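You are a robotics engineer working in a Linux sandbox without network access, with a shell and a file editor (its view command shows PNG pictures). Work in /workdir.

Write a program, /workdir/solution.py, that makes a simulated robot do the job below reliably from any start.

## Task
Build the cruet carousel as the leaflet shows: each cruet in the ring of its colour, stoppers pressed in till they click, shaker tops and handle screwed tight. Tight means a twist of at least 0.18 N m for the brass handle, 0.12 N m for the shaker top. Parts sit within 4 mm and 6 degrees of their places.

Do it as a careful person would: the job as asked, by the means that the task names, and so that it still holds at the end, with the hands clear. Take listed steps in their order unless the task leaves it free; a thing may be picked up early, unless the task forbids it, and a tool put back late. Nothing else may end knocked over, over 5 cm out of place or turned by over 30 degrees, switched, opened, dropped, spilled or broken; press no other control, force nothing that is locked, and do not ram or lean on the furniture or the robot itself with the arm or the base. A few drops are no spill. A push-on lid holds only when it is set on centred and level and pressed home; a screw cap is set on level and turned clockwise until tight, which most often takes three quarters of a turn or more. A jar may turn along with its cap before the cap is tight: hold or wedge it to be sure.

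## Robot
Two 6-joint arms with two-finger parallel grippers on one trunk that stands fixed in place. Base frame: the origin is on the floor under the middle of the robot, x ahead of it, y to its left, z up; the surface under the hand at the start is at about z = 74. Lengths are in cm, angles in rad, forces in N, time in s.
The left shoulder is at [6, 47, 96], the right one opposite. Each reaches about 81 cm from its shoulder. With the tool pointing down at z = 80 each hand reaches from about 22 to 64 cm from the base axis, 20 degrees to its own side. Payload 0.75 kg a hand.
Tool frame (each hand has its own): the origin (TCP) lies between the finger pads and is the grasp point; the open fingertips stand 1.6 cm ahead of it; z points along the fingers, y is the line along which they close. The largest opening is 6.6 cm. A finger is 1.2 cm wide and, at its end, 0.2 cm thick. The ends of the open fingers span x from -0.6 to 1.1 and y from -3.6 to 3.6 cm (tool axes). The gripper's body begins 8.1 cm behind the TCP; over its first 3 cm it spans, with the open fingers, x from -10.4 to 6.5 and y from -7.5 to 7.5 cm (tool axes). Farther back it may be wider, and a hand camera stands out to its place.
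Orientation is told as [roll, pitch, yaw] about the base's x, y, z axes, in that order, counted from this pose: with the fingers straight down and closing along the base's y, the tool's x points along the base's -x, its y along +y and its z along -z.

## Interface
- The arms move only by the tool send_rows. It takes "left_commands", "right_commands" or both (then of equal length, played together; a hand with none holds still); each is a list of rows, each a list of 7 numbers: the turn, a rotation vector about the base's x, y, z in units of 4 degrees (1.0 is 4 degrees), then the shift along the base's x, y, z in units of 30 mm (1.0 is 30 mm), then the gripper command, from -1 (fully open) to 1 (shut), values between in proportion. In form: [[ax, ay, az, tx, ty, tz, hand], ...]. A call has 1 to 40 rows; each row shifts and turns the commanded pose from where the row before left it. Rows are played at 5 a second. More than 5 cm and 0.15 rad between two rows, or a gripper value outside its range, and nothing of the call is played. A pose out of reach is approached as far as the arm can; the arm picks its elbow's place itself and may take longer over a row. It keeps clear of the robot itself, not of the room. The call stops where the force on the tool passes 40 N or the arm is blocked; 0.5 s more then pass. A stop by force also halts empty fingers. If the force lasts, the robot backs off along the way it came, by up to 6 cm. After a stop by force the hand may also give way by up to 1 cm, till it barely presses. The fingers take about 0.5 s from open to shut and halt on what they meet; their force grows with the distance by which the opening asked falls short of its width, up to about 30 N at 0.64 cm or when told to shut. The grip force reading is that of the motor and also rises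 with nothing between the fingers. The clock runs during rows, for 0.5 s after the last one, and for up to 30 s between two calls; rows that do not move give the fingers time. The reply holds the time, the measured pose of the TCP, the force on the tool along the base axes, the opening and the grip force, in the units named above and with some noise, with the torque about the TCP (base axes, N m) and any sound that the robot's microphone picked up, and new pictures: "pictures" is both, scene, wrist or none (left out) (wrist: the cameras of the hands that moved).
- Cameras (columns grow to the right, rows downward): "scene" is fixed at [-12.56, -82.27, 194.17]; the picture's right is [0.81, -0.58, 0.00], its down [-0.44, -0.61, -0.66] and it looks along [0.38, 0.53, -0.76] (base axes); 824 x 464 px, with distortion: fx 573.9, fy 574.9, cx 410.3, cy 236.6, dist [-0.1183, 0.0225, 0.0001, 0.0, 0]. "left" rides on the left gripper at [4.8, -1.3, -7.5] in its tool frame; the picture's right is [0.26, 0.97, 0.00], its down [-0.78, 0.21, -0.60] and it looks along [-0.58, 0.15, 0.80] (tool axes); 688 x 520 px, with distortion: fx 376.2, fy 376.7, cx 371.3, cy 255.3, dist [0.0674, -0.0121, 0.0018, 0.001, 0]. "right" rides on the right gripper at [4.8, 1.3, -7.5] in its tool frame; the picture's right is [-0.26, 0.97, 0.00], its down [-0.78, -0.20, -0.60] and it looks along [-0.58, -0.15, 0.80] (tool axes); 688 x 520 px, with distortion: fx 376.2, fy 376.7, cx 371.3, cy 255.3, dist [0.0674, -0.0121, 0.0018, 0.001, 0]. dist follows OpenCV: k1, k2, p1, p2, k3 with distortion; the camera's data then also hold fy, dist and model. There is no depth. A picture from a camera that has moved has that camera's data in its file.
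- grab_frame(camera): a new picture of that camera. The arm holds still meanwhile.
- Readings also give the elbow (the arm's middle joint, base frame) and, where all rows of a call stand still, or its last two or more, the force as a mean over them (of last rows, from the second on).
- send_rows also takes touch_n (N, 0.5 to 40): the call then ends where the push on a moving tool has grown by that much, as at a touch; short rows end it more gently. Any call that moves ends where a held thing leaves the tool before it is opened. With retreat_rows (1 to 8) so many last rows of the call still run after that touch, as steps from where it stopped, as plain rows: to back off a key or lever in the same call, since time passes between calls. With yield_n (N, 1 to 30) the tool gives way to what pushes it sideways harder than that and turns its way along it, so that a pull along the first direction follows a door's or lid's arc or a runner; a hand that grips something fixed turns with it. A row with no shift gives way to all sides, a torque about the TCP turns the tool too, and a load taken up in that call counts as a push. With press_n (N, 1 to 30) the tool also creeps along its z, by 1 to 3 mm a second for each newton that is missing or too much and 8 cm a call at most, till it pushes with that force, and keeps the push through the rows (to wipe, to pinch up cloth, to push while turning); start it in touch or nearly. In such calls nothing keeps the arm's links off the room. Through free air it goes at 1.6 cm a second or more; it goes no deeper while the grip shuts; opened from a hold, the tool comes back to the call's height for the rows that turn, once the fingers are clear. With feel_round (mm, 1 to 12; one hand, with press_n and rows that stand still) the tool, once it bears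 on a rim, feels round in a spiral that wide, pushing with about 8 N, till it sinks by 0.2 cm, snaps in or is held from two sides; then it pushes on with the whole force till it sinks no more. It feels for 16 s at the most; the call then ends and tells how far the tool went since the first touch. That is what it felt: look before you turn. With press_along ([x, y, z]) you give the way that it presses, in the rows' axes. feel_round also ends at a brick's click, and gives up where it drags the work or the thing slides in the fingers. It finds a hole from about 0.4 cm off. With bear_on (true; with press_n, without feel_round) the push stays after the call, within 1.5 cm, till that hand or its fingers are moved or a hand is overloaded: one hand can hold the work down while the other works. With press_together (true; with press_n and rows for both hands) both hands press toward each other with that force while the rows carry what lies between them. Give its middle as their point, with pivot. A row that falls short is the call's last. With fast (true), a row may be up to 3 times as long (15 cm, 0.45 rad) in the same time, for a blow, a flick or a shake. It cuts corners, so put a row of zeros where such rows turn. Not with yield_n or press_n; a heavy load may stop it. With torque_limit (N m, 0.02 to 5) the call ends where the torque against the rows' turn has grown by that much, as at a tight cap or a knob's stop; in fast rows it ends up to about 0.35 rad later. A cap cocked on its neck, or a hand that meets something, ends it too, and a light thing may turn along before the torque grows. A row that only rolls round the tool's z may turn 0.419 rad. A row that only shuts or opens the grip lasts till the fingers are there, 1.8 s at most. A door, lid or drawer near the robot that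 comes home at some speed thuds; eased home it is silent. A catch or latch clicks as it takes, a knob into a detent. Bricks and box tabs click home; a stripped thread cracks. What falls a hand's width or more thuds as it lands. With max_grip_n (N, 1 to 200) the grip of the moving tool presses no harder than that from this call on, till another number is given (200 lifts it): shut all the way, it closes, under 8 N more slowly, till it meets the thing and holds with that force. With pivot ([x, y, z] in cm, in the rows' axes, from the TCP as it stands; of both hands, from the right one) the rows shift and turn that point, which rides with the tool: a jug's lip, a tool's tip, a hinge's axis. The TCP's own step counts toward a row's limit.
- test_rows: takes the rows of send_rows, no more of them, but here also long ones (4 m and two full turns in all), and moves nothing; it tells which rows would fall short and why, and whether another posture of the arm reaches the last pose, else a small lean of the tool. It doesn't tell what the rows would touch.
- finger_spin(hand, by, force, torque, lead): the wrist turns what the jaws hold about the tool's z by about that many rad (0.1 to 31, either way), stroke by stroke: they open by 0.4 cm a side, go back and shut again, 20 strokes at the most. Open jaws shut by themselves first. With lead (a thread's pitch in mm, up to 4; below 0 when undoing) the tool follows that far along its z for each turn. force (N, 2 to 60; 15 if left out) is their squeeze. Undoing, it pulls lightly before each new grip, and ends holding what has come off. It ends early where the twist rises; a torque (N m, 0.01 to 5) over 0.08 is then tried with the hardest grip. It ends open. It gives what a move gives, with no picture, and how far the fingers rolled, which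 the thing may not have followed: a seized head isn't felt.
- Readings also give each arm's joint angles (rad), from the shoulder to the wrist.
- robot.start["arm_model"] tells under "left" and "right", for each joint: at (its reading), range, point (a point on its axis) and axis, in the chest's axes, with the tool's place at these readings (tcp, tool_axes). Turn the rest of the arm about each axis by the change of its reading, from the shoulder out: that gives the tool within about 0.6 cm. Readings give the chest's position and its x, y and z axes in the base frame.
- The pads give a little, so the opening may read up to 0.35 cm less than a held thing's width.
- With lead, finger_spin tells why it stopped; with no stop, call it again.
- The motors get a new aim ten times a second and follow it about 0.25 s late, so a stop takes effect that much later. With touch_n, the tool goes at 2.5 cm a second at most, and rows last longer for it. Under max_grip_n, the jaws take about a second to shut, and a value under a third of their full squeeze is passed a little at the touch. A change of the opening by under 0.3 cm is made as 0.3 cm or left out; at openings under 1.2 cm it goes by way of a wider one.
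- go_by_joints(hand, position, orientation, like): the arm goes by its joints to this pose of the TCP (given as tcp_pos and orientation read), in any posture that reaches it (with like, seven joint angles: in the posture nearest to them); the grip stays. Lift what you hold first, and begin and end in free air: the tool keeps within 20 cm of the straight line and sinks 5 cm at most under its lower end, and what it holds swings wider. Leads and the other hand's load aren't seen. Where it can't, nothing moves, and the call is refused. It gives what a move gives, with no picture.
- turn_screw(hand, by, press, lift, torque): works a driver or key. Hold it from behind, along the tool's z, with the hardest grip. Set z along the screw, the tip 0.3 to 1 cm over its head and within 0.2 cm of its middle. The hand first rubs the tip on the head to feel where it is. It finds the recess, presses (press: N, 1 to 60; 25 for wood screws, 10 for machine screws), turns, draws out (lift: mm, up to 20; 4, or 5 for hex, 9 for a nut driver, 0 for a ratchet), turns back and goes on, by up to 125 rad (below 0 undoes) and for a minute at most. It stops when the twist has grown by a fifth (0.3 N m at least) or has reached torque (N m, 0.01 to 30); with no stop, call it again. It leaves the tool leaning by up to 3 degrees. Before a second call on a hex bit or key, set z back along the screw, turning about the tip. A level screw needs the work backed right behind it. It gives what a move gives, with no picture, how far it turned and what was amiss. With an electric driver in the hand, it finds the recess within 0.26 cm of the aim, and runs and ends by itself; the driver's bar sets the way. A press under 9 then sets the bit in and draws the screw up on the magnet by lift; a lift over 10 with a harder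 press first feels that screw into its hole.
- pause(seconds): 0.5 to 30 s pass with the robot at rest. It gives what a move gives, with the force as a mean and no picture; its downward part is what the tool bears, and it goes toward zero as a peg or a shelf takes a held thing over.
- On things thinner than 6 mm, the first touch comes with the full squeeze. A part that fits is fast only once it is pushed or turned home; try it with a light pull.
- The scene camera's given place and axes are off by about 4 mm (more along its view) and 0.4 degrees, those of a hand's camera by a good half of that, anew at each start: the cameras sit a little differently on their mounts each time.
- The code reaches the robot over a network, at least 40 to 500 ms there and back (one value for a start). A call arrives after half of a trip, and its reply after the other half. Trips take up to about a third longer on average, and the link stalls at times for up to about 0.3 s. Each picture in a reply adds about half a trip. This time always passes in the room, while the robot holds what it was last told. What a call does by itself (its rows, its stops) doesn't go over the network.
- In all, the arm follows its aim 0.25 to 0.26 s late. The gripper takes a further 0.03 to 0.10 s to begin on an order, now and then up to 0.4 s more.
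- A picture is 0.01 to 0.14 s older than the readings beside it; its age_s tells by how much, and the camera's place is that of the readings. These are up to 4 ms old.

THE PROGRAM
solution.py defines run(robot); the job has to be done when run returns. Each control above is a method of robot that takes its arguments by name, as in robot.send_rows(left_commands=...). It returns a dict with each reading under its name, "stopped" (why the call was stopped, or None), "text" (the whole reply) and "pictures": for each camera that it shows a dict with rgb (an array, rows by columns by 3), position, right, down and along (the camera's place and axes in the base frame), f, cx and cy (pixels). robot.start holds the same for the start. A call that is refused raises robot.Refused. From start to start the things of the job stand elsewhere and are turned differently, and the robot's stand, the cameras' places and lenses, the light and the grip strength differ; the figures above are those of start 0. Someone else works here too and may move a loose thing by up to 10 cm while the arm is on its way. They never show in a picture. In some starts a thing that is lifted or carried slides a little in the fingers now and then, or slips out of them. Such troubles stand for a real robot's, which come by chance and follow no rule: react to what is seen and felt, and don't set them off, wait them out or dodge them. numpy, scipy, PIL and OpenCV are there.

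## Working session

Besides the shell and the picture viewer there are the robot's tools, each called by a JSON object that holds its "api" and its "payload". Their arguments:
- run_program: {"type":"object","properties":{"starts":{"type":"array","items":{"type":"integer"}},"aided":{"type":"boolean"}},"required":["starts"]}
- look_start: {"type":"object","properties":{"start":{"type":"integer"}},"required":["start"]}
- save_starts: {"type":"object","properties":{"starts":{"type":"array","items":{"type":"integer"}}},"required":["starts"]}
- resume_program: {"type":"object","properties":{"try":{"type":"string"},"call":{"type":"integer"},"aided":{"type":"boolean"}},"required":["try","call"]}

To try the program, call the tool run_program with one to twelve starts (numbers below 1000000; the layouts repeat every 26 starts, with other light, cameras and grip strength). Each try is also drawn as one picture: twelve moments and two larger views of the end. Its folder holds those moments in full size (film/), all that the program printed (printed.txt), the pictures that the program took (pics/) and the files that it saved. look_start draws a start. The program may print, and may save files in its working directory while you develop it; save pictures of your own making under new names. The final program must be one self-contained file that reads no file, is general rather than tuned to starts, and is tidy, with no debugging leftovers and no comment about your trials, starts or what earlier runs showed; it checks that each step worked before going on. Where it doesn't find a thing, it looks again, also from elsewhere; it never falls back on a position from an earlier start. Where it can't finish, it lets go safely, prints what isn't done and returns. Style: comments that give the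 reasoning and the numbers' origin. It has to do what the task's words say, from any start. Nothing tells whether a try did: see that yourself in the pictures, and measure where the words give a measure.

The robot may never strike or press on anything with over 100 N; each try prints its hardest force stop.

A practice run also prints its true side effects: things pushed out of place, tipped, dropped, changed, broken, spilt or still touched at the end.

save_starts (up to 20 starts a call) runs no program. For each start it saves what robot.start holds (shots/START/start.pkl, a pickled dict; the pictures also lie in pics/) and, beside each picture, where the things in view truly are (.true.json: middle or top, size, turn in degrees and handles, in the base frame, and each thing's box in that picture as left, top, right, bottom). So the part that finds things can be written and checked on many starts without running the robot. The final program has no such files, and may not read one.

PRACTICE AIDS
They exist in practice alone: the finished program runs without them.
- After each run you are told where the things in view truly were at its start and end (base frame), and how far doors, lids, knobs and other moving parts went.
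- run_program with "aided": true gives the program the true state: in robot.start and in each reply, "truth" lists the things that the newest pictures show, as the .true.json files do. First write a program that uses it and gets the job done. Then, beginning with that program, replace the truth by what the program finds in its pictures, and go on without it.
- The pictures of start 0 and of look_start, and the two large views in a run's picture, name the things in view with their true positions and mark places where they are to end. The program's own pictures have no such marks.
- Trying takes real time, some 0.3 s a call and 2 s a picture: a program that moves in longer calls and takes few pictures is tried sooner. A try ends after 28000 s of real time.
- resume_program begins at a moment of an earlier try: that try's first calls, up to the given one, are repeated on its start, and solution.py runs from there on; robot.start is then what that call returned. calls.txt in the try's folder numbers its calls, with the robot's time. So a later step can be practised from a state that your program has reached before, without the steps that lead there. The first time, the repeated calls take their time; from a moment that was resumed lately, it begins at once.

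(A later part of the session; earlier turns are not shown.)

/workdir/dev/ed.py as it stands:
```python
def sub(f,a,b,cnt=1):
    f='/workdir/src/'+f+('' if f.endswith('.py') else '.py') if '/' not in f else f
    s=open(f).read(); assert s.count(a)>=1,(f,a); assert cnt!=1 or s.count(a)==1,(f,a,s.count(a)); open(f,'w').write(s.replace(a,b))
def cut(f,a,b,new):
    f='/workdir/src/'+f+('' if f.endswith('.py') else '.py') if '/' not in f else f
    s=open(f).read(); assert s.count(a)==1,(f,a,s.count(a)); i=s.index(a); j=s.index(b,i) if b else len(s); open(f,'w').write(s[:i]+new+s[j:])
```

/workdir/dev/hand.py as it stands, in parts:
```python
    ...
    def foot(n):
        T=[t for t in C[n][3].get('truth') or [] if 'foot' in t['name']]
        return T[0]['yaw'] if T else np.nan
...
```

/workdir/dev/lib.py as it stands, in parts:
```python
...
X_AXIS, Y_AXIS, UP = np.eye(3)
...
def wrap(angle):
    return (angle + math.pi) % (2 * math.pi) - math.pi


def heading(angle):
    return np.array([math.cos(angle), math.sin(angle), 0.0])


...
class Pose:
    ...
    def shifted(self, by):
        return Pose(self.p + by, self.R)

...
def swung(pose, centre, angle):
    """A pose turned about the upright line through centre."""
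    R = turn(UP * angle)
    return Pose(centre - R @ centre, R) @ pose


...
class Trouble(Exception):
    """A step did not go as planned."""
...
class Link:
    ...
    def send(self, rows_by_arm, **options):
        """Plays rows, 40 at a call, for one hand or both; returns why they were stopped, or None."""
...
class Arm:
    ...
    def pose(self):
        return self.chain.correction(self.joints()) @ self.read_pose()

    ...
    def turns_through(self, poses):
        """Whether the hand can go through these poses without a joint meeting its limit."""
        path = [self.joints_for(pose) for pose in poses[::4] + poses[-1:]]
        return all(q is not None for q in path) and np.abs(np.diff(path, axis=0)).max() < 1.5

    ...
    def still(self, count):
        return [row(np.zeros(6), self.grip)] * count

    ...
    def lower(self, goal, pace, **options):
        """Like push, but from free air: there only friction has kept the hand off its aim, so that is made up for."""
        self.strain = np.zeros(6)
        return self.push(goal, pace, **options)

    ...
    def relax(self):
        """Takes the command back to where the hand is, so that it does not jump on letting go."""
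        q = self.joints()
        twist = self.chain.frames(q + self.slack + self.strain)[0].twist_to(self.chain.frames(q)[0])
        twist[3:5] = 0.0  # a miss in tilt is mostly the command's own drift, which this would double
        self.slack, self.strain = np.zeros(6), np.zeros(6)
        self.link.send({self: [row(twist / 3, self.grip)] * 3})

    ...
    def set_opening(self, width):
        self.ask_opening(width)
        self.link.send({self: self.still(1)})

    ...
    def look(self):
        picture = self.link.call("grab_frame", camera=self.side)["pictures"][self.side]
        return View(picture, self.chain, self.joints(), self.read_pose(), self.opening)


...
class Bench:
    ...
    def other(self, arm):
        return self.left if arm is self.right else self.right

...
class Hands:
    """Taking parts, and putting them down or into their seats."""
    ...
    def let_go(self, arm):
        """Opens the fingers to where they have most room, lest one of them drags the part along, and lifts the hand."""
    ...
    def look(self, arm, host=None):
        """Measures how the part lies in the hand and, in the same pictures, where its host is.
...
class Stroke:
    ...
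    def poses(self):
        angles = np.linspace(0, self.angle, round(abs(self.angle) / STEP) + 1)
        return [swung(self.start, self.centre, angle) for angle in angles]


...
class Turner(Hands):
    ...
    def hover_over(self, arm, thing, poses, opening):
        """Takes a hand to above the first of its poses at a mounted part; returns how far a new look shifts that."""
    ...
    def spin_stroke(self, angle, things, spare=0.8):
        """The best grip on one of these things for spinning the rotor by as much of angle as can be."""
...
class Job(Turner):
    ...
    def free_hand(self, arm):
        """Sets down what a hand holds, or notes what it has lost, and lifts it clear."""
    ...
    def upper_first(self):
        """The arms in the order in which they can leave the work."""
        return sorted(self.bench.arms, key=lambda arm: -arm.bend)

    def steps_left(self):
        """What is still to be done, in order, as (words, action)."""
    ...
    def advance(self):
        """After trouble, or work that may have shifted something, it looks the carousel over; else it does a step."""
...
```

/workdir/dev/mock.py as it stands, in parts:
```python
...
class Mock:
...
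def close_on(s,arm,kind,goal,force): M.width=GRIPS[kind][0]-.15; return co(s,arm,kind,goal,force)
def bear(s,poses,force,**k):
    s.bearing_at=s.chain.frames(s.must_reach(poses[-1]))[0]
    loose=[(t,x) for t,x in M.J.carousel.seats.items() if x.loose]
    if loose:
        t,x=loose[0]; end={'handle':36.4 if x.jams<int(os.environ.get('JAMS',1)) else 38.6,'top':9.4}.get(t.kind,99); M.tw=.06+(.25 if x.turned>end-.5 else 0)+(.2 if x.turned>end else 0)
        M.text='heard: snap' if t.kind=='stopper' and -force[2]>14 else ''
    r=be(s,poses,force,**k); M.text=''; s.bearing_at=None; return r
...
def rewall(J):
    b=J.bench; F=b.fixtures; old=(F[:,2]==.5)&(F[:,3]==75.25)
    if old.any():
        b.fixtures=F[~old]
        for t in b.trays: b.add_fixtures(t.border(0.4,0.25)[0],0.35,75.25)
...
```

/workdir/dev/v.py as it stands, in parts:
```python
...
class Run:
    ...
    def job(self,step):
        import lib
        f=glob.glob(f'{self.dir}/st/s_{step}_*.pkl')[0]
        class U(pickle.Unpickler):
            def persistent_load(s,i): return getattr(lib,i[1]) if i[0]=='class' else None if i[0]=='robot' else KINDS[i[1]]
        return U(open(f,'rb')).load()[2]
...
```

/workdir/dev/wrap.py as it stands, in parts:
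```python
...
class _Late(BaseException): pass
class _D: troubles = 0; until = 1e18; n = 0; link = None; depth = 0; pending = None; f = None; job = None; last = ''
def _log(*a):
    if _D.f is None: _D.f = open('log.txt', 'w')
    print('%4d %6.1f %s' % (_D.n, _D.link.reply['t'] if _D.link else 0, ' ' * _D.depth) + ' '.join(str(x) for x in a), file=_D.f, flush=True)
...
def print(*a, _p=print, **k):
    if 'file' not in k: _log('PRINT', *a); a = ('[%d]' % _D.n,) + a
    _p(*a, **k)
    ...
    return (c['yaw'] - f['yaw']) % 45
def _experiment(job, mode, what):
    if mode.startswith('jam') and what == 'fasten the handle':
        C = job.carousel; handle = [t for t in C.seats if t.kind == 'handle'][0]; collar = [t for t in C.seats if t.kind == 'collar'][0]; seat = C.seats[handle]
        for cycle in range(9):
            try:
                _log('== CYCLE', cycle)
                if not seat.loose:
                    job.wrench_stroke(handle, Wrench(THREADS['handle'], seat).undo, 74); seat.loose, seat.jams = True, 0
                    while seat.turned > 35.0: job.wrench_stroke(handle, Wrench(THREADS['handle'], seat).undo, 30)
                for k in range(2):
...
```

```bash
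cd /workdir; sed -n 220,260p dev/wrap.py; cat dev/dev.sh; cat src/z_run.py | head -120; grep -n "collar" src/*.py | grep -v m_turn
```

```text
                        if stage: job.free_hand(arm)
                    job.scout.find(job.missing([kind]))
                    thing = min(job.unmounted(kind), key=lambda t: t.pose.R[2, 2])
                    if stage == 0:
                        if thing.upright(): _lay(job, thing, False)
                        if word[-1] == '!': _lay(job, thing, True)
                        job.scout.miss(thing)
                    elif thing.upright(): print('UP', word, stage); break
                    else: job.set_up(thing)
                except (Trouble, ValueError) as e: print('topple', word, stage, repr(e))
        raise _Late()
#!/bin/bash
# dev.sh "{'minutes':60, 'stop':'mount a lid', START:'mode'}": builds solution.py with the development wrapper
cd /workdir; cat src/[a-z]_*.py > dev/lib.py; cat dev/lib.py dev/wrap.py > solution.py; echo "${1:-dict()}" > dev/cfg; python -m py_compile solution.py


# The leaflet's order, after the foot; within a group any order will do.
ORDER = (("cage",), ("ball",), ("platter",), ("collar",), ("handle",), CRUETS, ("lid",), ("stopper",), ("top",))
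PATIENCE = 10  # tries without progress, after which the job is given up
# A picture that shows nothing usable can also upset the numerics; that is met like any other trouble.
SETBACKS = (Trouble, ArithmeticError, LookupError, ValueError, cv2.error)


class Job(Turner):
    """The leaflet's steps. What is done next follows from what is seen to be done, so trouble only sets it back."""

    def __init__(self, robot):
        super().__init__(robot)
        self.foot_placed = False
        self.checked = True

    def unmounted(self, kind):
        return [thing for thing in self.bench.things if thing.kind == kind and thing not in self.carousel.seats]

    def missing(self, kinds):
        """A kind for each part of these kinds that is neither mounted nor known to lie somewhere."""
        return [kind for kind in kinds for _ in range(self.carousel.lacks(kind) - len(self.unmounted(kind)))]

    def due(self):
        """The kinds of the parts that may be mounted next."""
        groups = ([kind for kind in kinds if self.carousel.lacks(kind)] for kinds in ORDER)
        return next(filter(None, groups), [])

    def find_parts(self):
        self.scout.take_stock()
        self.carousel.foot, = self.unmounted("foot")
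        self.scout.find(self.missing(COUNTS))

    def place_foot(self):
        """Draws the foot to where both arms can work on it, clear of the trays and of what lies about."""
        bench, foot = self.bench, self.carousel.foot
        # The table ends 3.6 cm before the trays, and the arms' plate needs some distance.
        front = max(33.0, min(tray.border(1.0)[0][:, 0].min() for tray in bench.trays) + 5.5)
        places = np.array([(x, y, TABLE) for x in np.arange(front, 64.0, 0.5) for y in np.arange(-20.0, 20.0, 0.5)])
        ways = foot.pose.p + np.linspace(0.3, 1.0, 4)[:, None, None] * (places - foot.pose.p)
        rooms = [tray.outside(ways) - 0.3 for tray in bench.trays]
        rooms += [thing.away(ways) - thing.radius - 1.0 for thing in bench.things if thing is not foot]
        room = np.min(rooms, axis=(0, 1)) - foot.radius

        def cost(points):
            left, right = (arm.distance(points) for arm in bench.arms)
            # The right arm has most to do; and whichever is nearer should reach the handle without a lean.
            return np.maximum(left, right + 1.0) + 0.3 * np.maximum(np.minimum(left, right), 54.0)

        costs = cost(places) + 0.1 * foot.away(places) + 5.0 * np.maximum(1.5 - room, 0.0)
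        if costs.min() < cost(foot.pose.p) - 2.0:
            self.drag(places[costs.argmin()])
            self.checked = False
        self.foot_placed = True

    def best_plan(self, thing, seat):
        return self.bench.plan(thing, frames_at(seat.place(max(seat.lowest, 0.0))), seat.catches[0] + 2.5)

    def fit_one(self):
        """Mounts whichever of the parts that are due is easiest just now, or sets one up for that."""
        carousel, kinds = self.carousel, self.due()
        if self.missing(kinds):  # what else is missing may lie in the way
            self.scout.find(self.missing(COUNTS))
        centre = carousel.foot.pose.p
        things = sorted((thing for kind in kinds for thing in self.unmounted(kind)), key=lambda t: -t.away(centre))
        if not things:  # it may have been taken for another part, so all loose ones are searched for anew
            self.bench.things = [thing for thing in self.bench.things if thing in carousel.parts()]
            raise Trouble("a %s can't be found" % kinds[0])
        things = [thing for thing in things if thing.away(centre) < 10.0] or things  # it may block a seat
        nearest = {thing.kind: thing for thing in things if thing.upright()}
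        if not nearest:
            return self.set_up(things[-1])
        options = [(self.best_plan(thing, seat), thing, seat)
                   for kind, thing in nearest.items() for seat in carousel.open_seats(kind)]
        plan, thing, seat = max(options, key=lambda option: option[0].merit)
        if carousel.foot.away(seat.place()) > 1.0:
            # Spin the rotor first where that makes the work a good deal easier.
            arm = plan.arm or min(self.bench.arms, key=lambda a: a.distance(thing.middle()))
            angle = carousel.spin_to_face(seat.place(), arm)
            with carousel.spun(angle):
                gain = self.best_plan(thing, seat).merit - max(plan.merit, -10.0)
            if gain > 0.35:
                self.spin(angle, 0.5)
                plan = self.best_plan(thing, seat)
        if not plan.sound():
            return self.set_up(thing)
        self.mount(thing, seat, plan)
        self.checked = self.due() != ["platter"]  # a last look at the balls before it covers them

    def fasten(self):
        thing = next(thing for thing, seat in self.carousel.seats.items() if seat.loose)
        if thing.kind == "stopper":
            return self.press(thing)
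        if thing.kind in CRUETS:
            self.settle(thing)
        else:
            self.screw(thing)
        self.checked = False

    def shows(self, views):
        """Whether the views show the carousel. A platter that has gone missing may have slid down the spindle."""
        for seat in self.carousel.open_seats("platter") if "platter" in self.missing(self.due()) else ():
            platter = Thing("platter", Pose(seat.place()))
            if self.carousel.takes(views, platter, seat):
                self.bench.things.append(platter)
        return self.carousel.see(views)

    def overview(self):
        """Pictures of the carousel from three sides. If it has been moved, it is searched for."""
        carousel, scout = self.carousel, self.scout
        views = scout.views_around(carousel.foot.pose.p, [(0, 0)] * 3, 30.0)
        if self.shows(views):
            return views
        disc, before = carousel.rotor or carousel.foot, carousel.foot.pose
        for chart in scout.searches(before.p):
            free = scout.free(chart, 5.0, *carousel.parts())
            for trial in candidates(chart, disc.kind, Pose(UP * disc.pose.p[2]), free, 1):
                carousel.foot.pose = Pose(trial.pose.p, before.R)
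                carousel.arrange()
src/e_parts.py:32:    "collar": _one([(0.45, 0), (1.4, 0), (1.4, 0.8), (0.52, 0.8)]),
src/e_parts.py:53:           "handle": (0.4, 0.27, 0.06), "collar": (0.55, 0.42, 0.11), "stopper": (0.72, 0.7, 0.66),
src/f_find.py:138:    "collar": [(1.4, 0.8), (0.5, 0.8)],
src/f_find.py:164:        if kind not in ("collar", "lid"):  # the collar is the same either way up; the lid can't stand on its knob
src/h_plan.py:10:    "collar": (2.8, 0.13, 0.5),
src/j_scout.py:52:        # The cruets and the collar show sharp edges at several heights, which give the calibration its last millimetre.
src/j_scout.py:54:        for kind in (*CRUETS, "collar"):
src/j_scout.py:59:        for kind in (*CRUETS, "handle", "lid", "top", "collar", "stopper", "ball"):
src/k_carousel.py:9:    "collar": (6.88, (2.27,), 0.0, 0.09),
src/z_run.py:4:ORDER = (("cage",), ("ball",), ("platter",), ("collar",), ("handle",), CRUETS, ("lid",), ("stopper",), ("top",))
src/z_run.py:137:            trapped = thing in hosts or (thing.kind == "collar" and not carousel.lacks("handle"))
```

```bash
cd /workdir/dev; cat > /tmp/e1.py <<'EOF'
from ed import *
sub('/workdir/dev/wrap.py', "def _experiment(job, mode, what):\n", '''def _collar(arm):
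    for k in range(2):
        for t in _D.link.reply.get('truth') or []:
            if t['name'] == 'brass collar': return 'tilt %d z %s yaw %d' % (t['tilt'], t['foot_top_z'], t['yaw']), t['tilt']
        (arm if k == 0 else _D.job.bench.other(arm)).look()
    return 'unseen', 9
VARIANTS = ['star4', 'turn', 'd15', 'turnstar', 'star7', 'tofro', 'none']
def _centre(arm, v):
    base, c = arm.pose(), _D.job.carousel.foot.pose.p
    def arc(a, b): return [swung(base, c, x) for x in np.linspace(a, b, round(abs(a - b) / 0.12) + 1)]
    s = -1.0 if arm.turns_through(arc(0, -0.7)) else 1.0
    if v == 'd15': arm.bear([base], -UP * 15)
    if v == 'turn': arm.bear(arc(0, 0.7 * s), -UP * 10)
    if v == 'tofro': arm.bear(arc(0, 0.5 * s) + arc(0.5 * s, 0), -UP * 10)
    if v.startswith('star'):
        for k in range(4): arm.bear([base], -UP * 10 + float(v[4:]) * heading((0, 3.14, 1.57, -1.57)[k]))
        arm.bear([base], -UP * 10)
    if v == 'turnstar':
        for k in range(4): arm.bear(arc(0.36 * s * (k % 2), 0.36 * s * (1 - k % 2)), -UP * 10 + 2.5 * heading((0, 3.14, 1.57, -1.57)[k]))
        arm.bear([base], -UP * 10)
_insert0 = Hands.insert
def _insert(self, arm, seat, R):
    _insert0(self, arm, seat, R)
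    if arm.held.kind == 'collar' and getattr(_D, 'first', None):
        _log('FIRST', _D.first, _collar(arm)[0]); _centre(arm, _D.first)
Hands.insert = _insert
def _experiment(job, mode, what):
    if mode.startswith('seat'): _D.first = mode.split()[1]
    if mode.startswith('seat') and what == 'mount a handle':
        C = job.carousel; collar = [t for t in C.seats if t.kind == 'collar'][0]; rng = np.random.default_rng(_D.n); k = int(rng.integers(7))
        _log('RESULT first', _D.first, _collar(job.bench.left)[0])
        for rounds in range(12):
            try:
                st = job.spin_stroke(-0.8, [collar]); arm = st.arm
                g = st.start.shifted(job.hover_over(arm, collar, st.poses(), st.opening) + UP * 0.1)
                job.close_on(arm, 'collar', g, 30)
                def regrip():
                    arm.relax(); arm.set_opening(arm.opening + 1.0); _D.link.send({arm: arm.still(1)})
                    r = _collar(arm)
                    if np.linalg.norm(arm.pose().R - g.R) > 0.15: arm.lower(g.shifted(UP * 0.3), pace=0.5)
                    for _ in range(3):
                        if abs(arm.pose().p[2] - g.p[2] - 0.03) > 0.1: arm.lower(g, pace=0.3)
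                    return r
                def shut():
                    arm.shut(30)
                    if arm.width > 3.0: raise Trouble('hub')
                for trial in range(8):
                    if _collar(arm)[1] > 1:
                        h = arm.pose(); arm.bear([h.shifted(UP * 0.3)], 2.0 * h.R[:, 1]); arm.bear([h], 2.0 * h.R[:, 1]); regrip(); shut()
                    h, side = arm.pose(), heading(rng.uniform(0, 6.3))
                    arm.bear([h.shifted(UP * 0.3)], 1.5 * side); arm.bear([h], 1.0 * side)
                    v = VARIANTS[k % 7]; k += 1; before = _collar(arm)[0]
                    _centre(arm, v); held = _collar(arm)[0]
                    _log('RESULT', v, '| before', before, '| held', held, '| after', regrip()[0], '| dz %.2f' % (h.p[2] - g.p[2])); shut()
                job.let_go(arm)
            except Trouble as e:
                print('seat', e)
                for arm in job.upper_first(): job.free_hand(arm)
        raise _Late()
''')
EOF
PYTHONPATH=.:$PYTHONPATH python /tmp/e1.py; ./dev.sh "{'minutes':30,'troubles':6, 26:'seat star4',28:'seat turn',33:'seat turnstar',57:'seat star7',41:'seat tofro',63:'seat d15',34:'seat star4',38:'seat turn',71:'seat turnstar',27:'seat tofro'}"; cat mock.py | head -70; grep -n "def heading\|def swung" -A4 ../src/*.py
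```

```text
# the whole job on a kinematic stand-in without pictures: finds crashes and planning dead ends
from v import *
import lib,traceback
class Mock:
    class Refused(Exception): pass
    def __init__(s,J):
        s.J=J; s.r=J.bench.link.reply; s.cmd={a.side:a.read_pose() for a in J.bench.arms}; s.width=2; s.calls=0; s.pics=0; s.rows=0; s.tw=0
    def send_rows(s,**k):
        s.calls+=1; text=''
        for a in s.J.bench.arms:
            rows=k.get(a.side+'_commands')
            if not rows: continue
            assert 1<=len(rows)<=40; s.rows+=len(rows)
            for w in np.array(rows):
                assert np.linalg.norm(w[3:6]*3)<5 and np.linalg.norm(np.radians(w[:3]*4))<.15 and abs(w[6])<=1,w
                s.cmd[a.side]=s.cmd[a.side].moved(np.r_[w[3:6]*3,np.radians(w[:3]*4)])
            P=a.chain.frames(a.aim)[0] if a.aim is not None and getattr(a,'bearing_at',None) is None else a.bearing_at or s.cmd[a.side]
            q=a.chain.solve(P,a.bend); s.r[a.side+'_tcp_pos']=list(P.p); s.r[a.side+'_orientation']=list(Rotation.from_matrix(P.R@TOOL_DOWN.T).as_euler('xyz'))
            s.r[a.side+'_joint angles']=list(np.insert(q,2,0)); g=rows[-1][6]
            s.r[a.side+'_grip_width']=s.width if g==1 else (1-g)*3.3
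            s.r[a.side+'_ft_torque']=[0,0,s.tw]
        return dict(stopped=None,text=s.text)
    def go_by_joints(s,hand,position,orientation,like):
        a=[a for a in s.J.bench.arms if a.side==hand][0]; s.calls+=1; a.aim=np.array(like)[Chain.JOINTS]
        s.r[hand+'_tcp_pos'],s.r[hand+'_orientation'],s.r[hand+'_joint angles']=position,orientation,like; s.cmd[hand]=a.read_pose()
        assert np.linalg.norm(a.chain.frames(a.aim)[0].twist_to(a.read_pose()))<1e-3
        return dict(stopped=None,text='')
    text=''
    def grab_frame(s,camera):
        s.pics+=1
        return dict(stopped=None,text='',pictures={camera:dict(rgb=np.zeros((8,8,3),np.uint8),position=[0,0,100],right=[1,0,0],down=[0,1,0],along=[0,0,1],f=376,cx=4,cy=4)})
lib.fit=lambda loose,*a,**k:{t:.6 for g,_ in loose for t in g}
lib.scan=lambda *a,**k:None; lib.find_spin=lambda *a,**k:None; lib.best_twist=lambda t,tw,*a:(np.zeros(6),.5); lib.showing_through=lambda *a:0
Carousel.count_rings=lambda *a:None; Scout.looks_right=lambda *a:True
def rr(s,v): s.rings=list(np.random.default_rng(1).permutation(CRUETS)); s.rings=[str(x) for x in s.rings]
Carousel.read_rings=rr; Scout.find=lambda s,k:None
co,be,pr=Hands.close_on,Arm.bear,Turner.press
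def close_on(s,arm,kind,goal,force): M.width=GRIPS[kind][0]-.15; return co(s,arm,kind,goal,force)
def bear(s,poses,force,**k):
    s.bearing_at=s.chain.frames(s.must_reach(poses[-1]))[0]
    loose=[(t,x) for t,x in M.J.carousel.seats.items() if x.loose]
    if loose:
        t,x=loose[0]; end={'handle':36.4 if x.jams<int(os.environ.get('JAMS',1)) else 38.6,'top':9.4}.get(t.kind,99); M.tw=.06+(.25 if x.turned>end-.5 else 0)+(.2 if x.turned>end else 0)
        M.text='heard: snap' if t.kind=='stopper' and -force[2]>14 else ''
    r=be(s,poses,force,**k); M.text=''; s.bearing_at=None; return r
Hands.close_on,Arm.bear=close_on,bear
def note(cls,name,f):
    o=getattr(cls,name)
    def g(s,*a,**k):
        r=o(s,*a,**k); OUT.append(f(r,*a)); return r
    setattr(cls,name,g)
lean=lambda R: math.acos(np.clip(-R[2,2],-1,1))
note(Hands,'mount',lambda r,t,s,p:'%s%s%.2f%s'%(t.kind[:3],p.arm.side[0].upper(),lean(p.grip.R),'' if p.opening>=open_for(t.kind) else '<%.1f m%.1f>'%((p.opening-GRIPS[t.kind][0])/2,p.merit)))
note(Hands,'set_up',lambda r,t:'(setup %s)'%t.kind)
note(Turner,'spin_stroke',lambda r,a,*b:'(spin %.1f/%.1f)'%(r.angle,a))
note(Turner,'screw_stroke',lambda r,a:'[%s%.1f/%.1f]'%(r.arm and r.arm.side[0].upper(),-r.angle,lean(r.start.R) if r.arm else 9))
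note(Turner,'hold_shaker',lambda r,t:(a:=M.J.bench.holder) and '{%s %s yaw%.0f in%.2f}'%(a.side[0].upper(),t.pose.p[:2].round(),math.degrees(math.atan2(a.pose().R[1,2],a.pose().R[0,2])),a.pose().R[:,2]@unit((M.J.carousel.foot.pose.p-t.pose.p)*[1,1,0])))
note(Turner,'press',lambda r,a:'press'); note(Turner,'drag',lambda r,a:'drag%s'%a[:2])
note(Bench,'watch',lambda r,*a:'' if M.J.bench.observer else 'NOWATCH')
def rewall(J):
    b=J.bench; F=b.fixtures; old=(F[:,2]==.5)&(F[:,3]==75.25)
    if old.any():
        b.fixtures=F[~old]
        for t in b.trays: b.add_fixtures(t.border(0.4,0.25)[0],0.35,75.25)
if __name__=='__main__':
  for name in sys.argv[1:]:
    R=Run(name.replace('.','_start')); J=R.job(1); J.bench.holder=None; rewall(J); M=J.bench.link.robot=Mock(J); OUT=[]; t0=time.process_time()
    lib.print=lambda *a:OUT.append('\n   !%s'%a)
    for a in J.bench.arms: a.bearing_at=None
    lib.Job=lambda r:J
../src/a_kin.py:42:def heading(angle):
../src/a_kin.py-43-    return np.array([math.cos(angle), math.sin(angle), 0.0])
../src/a_kin.py-44-
../src/a_kin.py-45-
../src/a_kin.py-46-def attitude(yaw, lean=0.0):
--
../src/a_kin.py:90:def swung(pose, centre, angle):
../src/a_kin.py-91-    """A pose turned about the upright line through centre."""
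../src/a_kin.py-92-    R = turn(UP * angle)
../src/a_kin.py-93-    return Pose(centre - R @ centre, R) @ pose
../src/a_kin.py-94-
```

```bash
cd /workdir/dev; tail -12 mock.py; cat > z21.py <<'EOF'
import sys; sys.argv=['x']
import mock; from mock import *
src=open('wrap.py').read(); a=src.index('def _collar'); b=src.index("    if mode.startswith('jam')")
class _D: n=1
class _Late(BaseException): pass
N=[0]
def _log(*a):
    N[0]+=1; print(*a)
    if N[0]>12: raise _Late()
lib._D,lib._Late,lib._log=_D,_Late,_log
exec(src[a:b],lib.__dict__)
R=Run('032_start61'); J=R.job(1); J.bench.holder=None; rewall(J); M=mock.M=J.bench.link.robot=Mock(J); mock.OUT=[]
for a in J.bench.arms: a.bearing_at=None
_D.job,_D.link=J,J.bench.link
try:
    while True:
        what=J.steps_left()[0][0] if J.checked else 'check'
        if not lib._experiment(J,'seat turnstar',what): J.advance()
except _Late: print('ok',M.calls)
EOF
PYTHONPATH=.:$PYTHONPATH python z21.py 2>&1 | tail -20
```

```text
    R=Run(name.replace('.','_start')); J=R.job(1); J.bench.holder=None; rewall(J); M=J.bench.link.robot=Mock(J); OUT=[]; t0=time.process_time()
    lib.print=lambda *a:OUT.append('\n   !%s'%a)
    for a in J.bench.arms: a.bearing_at=None
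    lib.Job=lambda r:J
    try:
        run(None)
        if os.environ.get('LEAN'):
            for t in list(J.carousel.seats):
                if t.kind in CRUETS: J.carousel.seats[t].loose=True; run(None)
    except Exception: OUT.append(traceback.format_exc())
    lib.Job=Job
    print(name,'cpu %.0f calls %d rows %d pics %d'%(time.process_time()-t0,M.calls,M.rows,M.pics),' '.join(filter(None,OUT)),flush=True)
FIRST turnstar tilt 0 z [74.5, 75.3] yaw 150
RESULT first turnstar tilt 0 z [74.5, 75.3] yaw 150
RESULT turnstar | before tilt 0 z [74.5, 75.3] yaw 150 | held tilt 0 z [74.5, 75.3] yaw 150 | after tilt 0 z [74.5, 75.3] yaw 150 | dz 0.00
RESULT star7 | before tilt 0 z [74.5, 75.3] yaw 150 | held tilt 0 z [74.5, 75.3] yaw 150 | after tilt 0 z [74.5, 75.3] yaw 150 | dz 0.00
RESULT tofro | before tilt 0 z [74.5, 75.3] yaw 150 | held tilt 0 z [74.5, 75.3] yaw 150 | after tilt 0 z [74.5, 75.3] yaw 150 | dz 0.00
RESULT none | before tilt 0 z [74.5, 75.3] yaw 150 | held tilt 0 z [74.5, 75.3] yaw 150 | after tilt 0 z [74.5, 75.3] yaw 150 | dz 0.00
RESULT star4 | before tilt 0 z [74.5, 75.3] yaw 150 | held tilt 0 z [74.5, 75.3] yaw 150 | after tilt 0 z [74.5, 75.3] yaw 150 | dz 0.05
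RESULT turn | before tilt 0 z [74.5, 75.3] yaw 150 | held tilt 0 z [74.5, 75.3] yaw 150 | after tilt 0 z [74.5, 75.3] yaw 150 | dz 0.00
RESULT d15 | before tilt 0 z [74.5, 75.3] yaw 150 | held tilt 0 z [74.5, 75.3] yaw 150 | after tilt 0 z [74.5, 75.3] yaw 150 | dz 0.00
RESULT turnstar | before tilt 0 z [74.5, 75.3] yaw 150 | held tilt 0 z [74.5, 75.3] yaw 150 | after tilt 0 z [74.5, 75.3] yaw 150 | dz 0.00
RESULT star7 | before tilt 0 z [74.5, 75.3] yaw 150 | held tilt 0 z [74.5, 75.3] yaw 150 | after tilt 0 z [74.5, 75.3] yaw 150 | dz 0.00
RESULT tofro | before tilt 0 z [74.5, 75.3] yaw 150 | held tilt 0 z [74.5, 75.3] yaw 150 | after tilt 0 z [74.5, 75.3] yaw 150 | dz 0.00
RESULT none | before tilt 0 z [74.5, 75.3] yaw 150 | held tilt 0 z [74.5, 75.3] yaw 150 | after tilt 0 z [74.5, 75.3] yaw 150 | dz 0.00
ok 313
```

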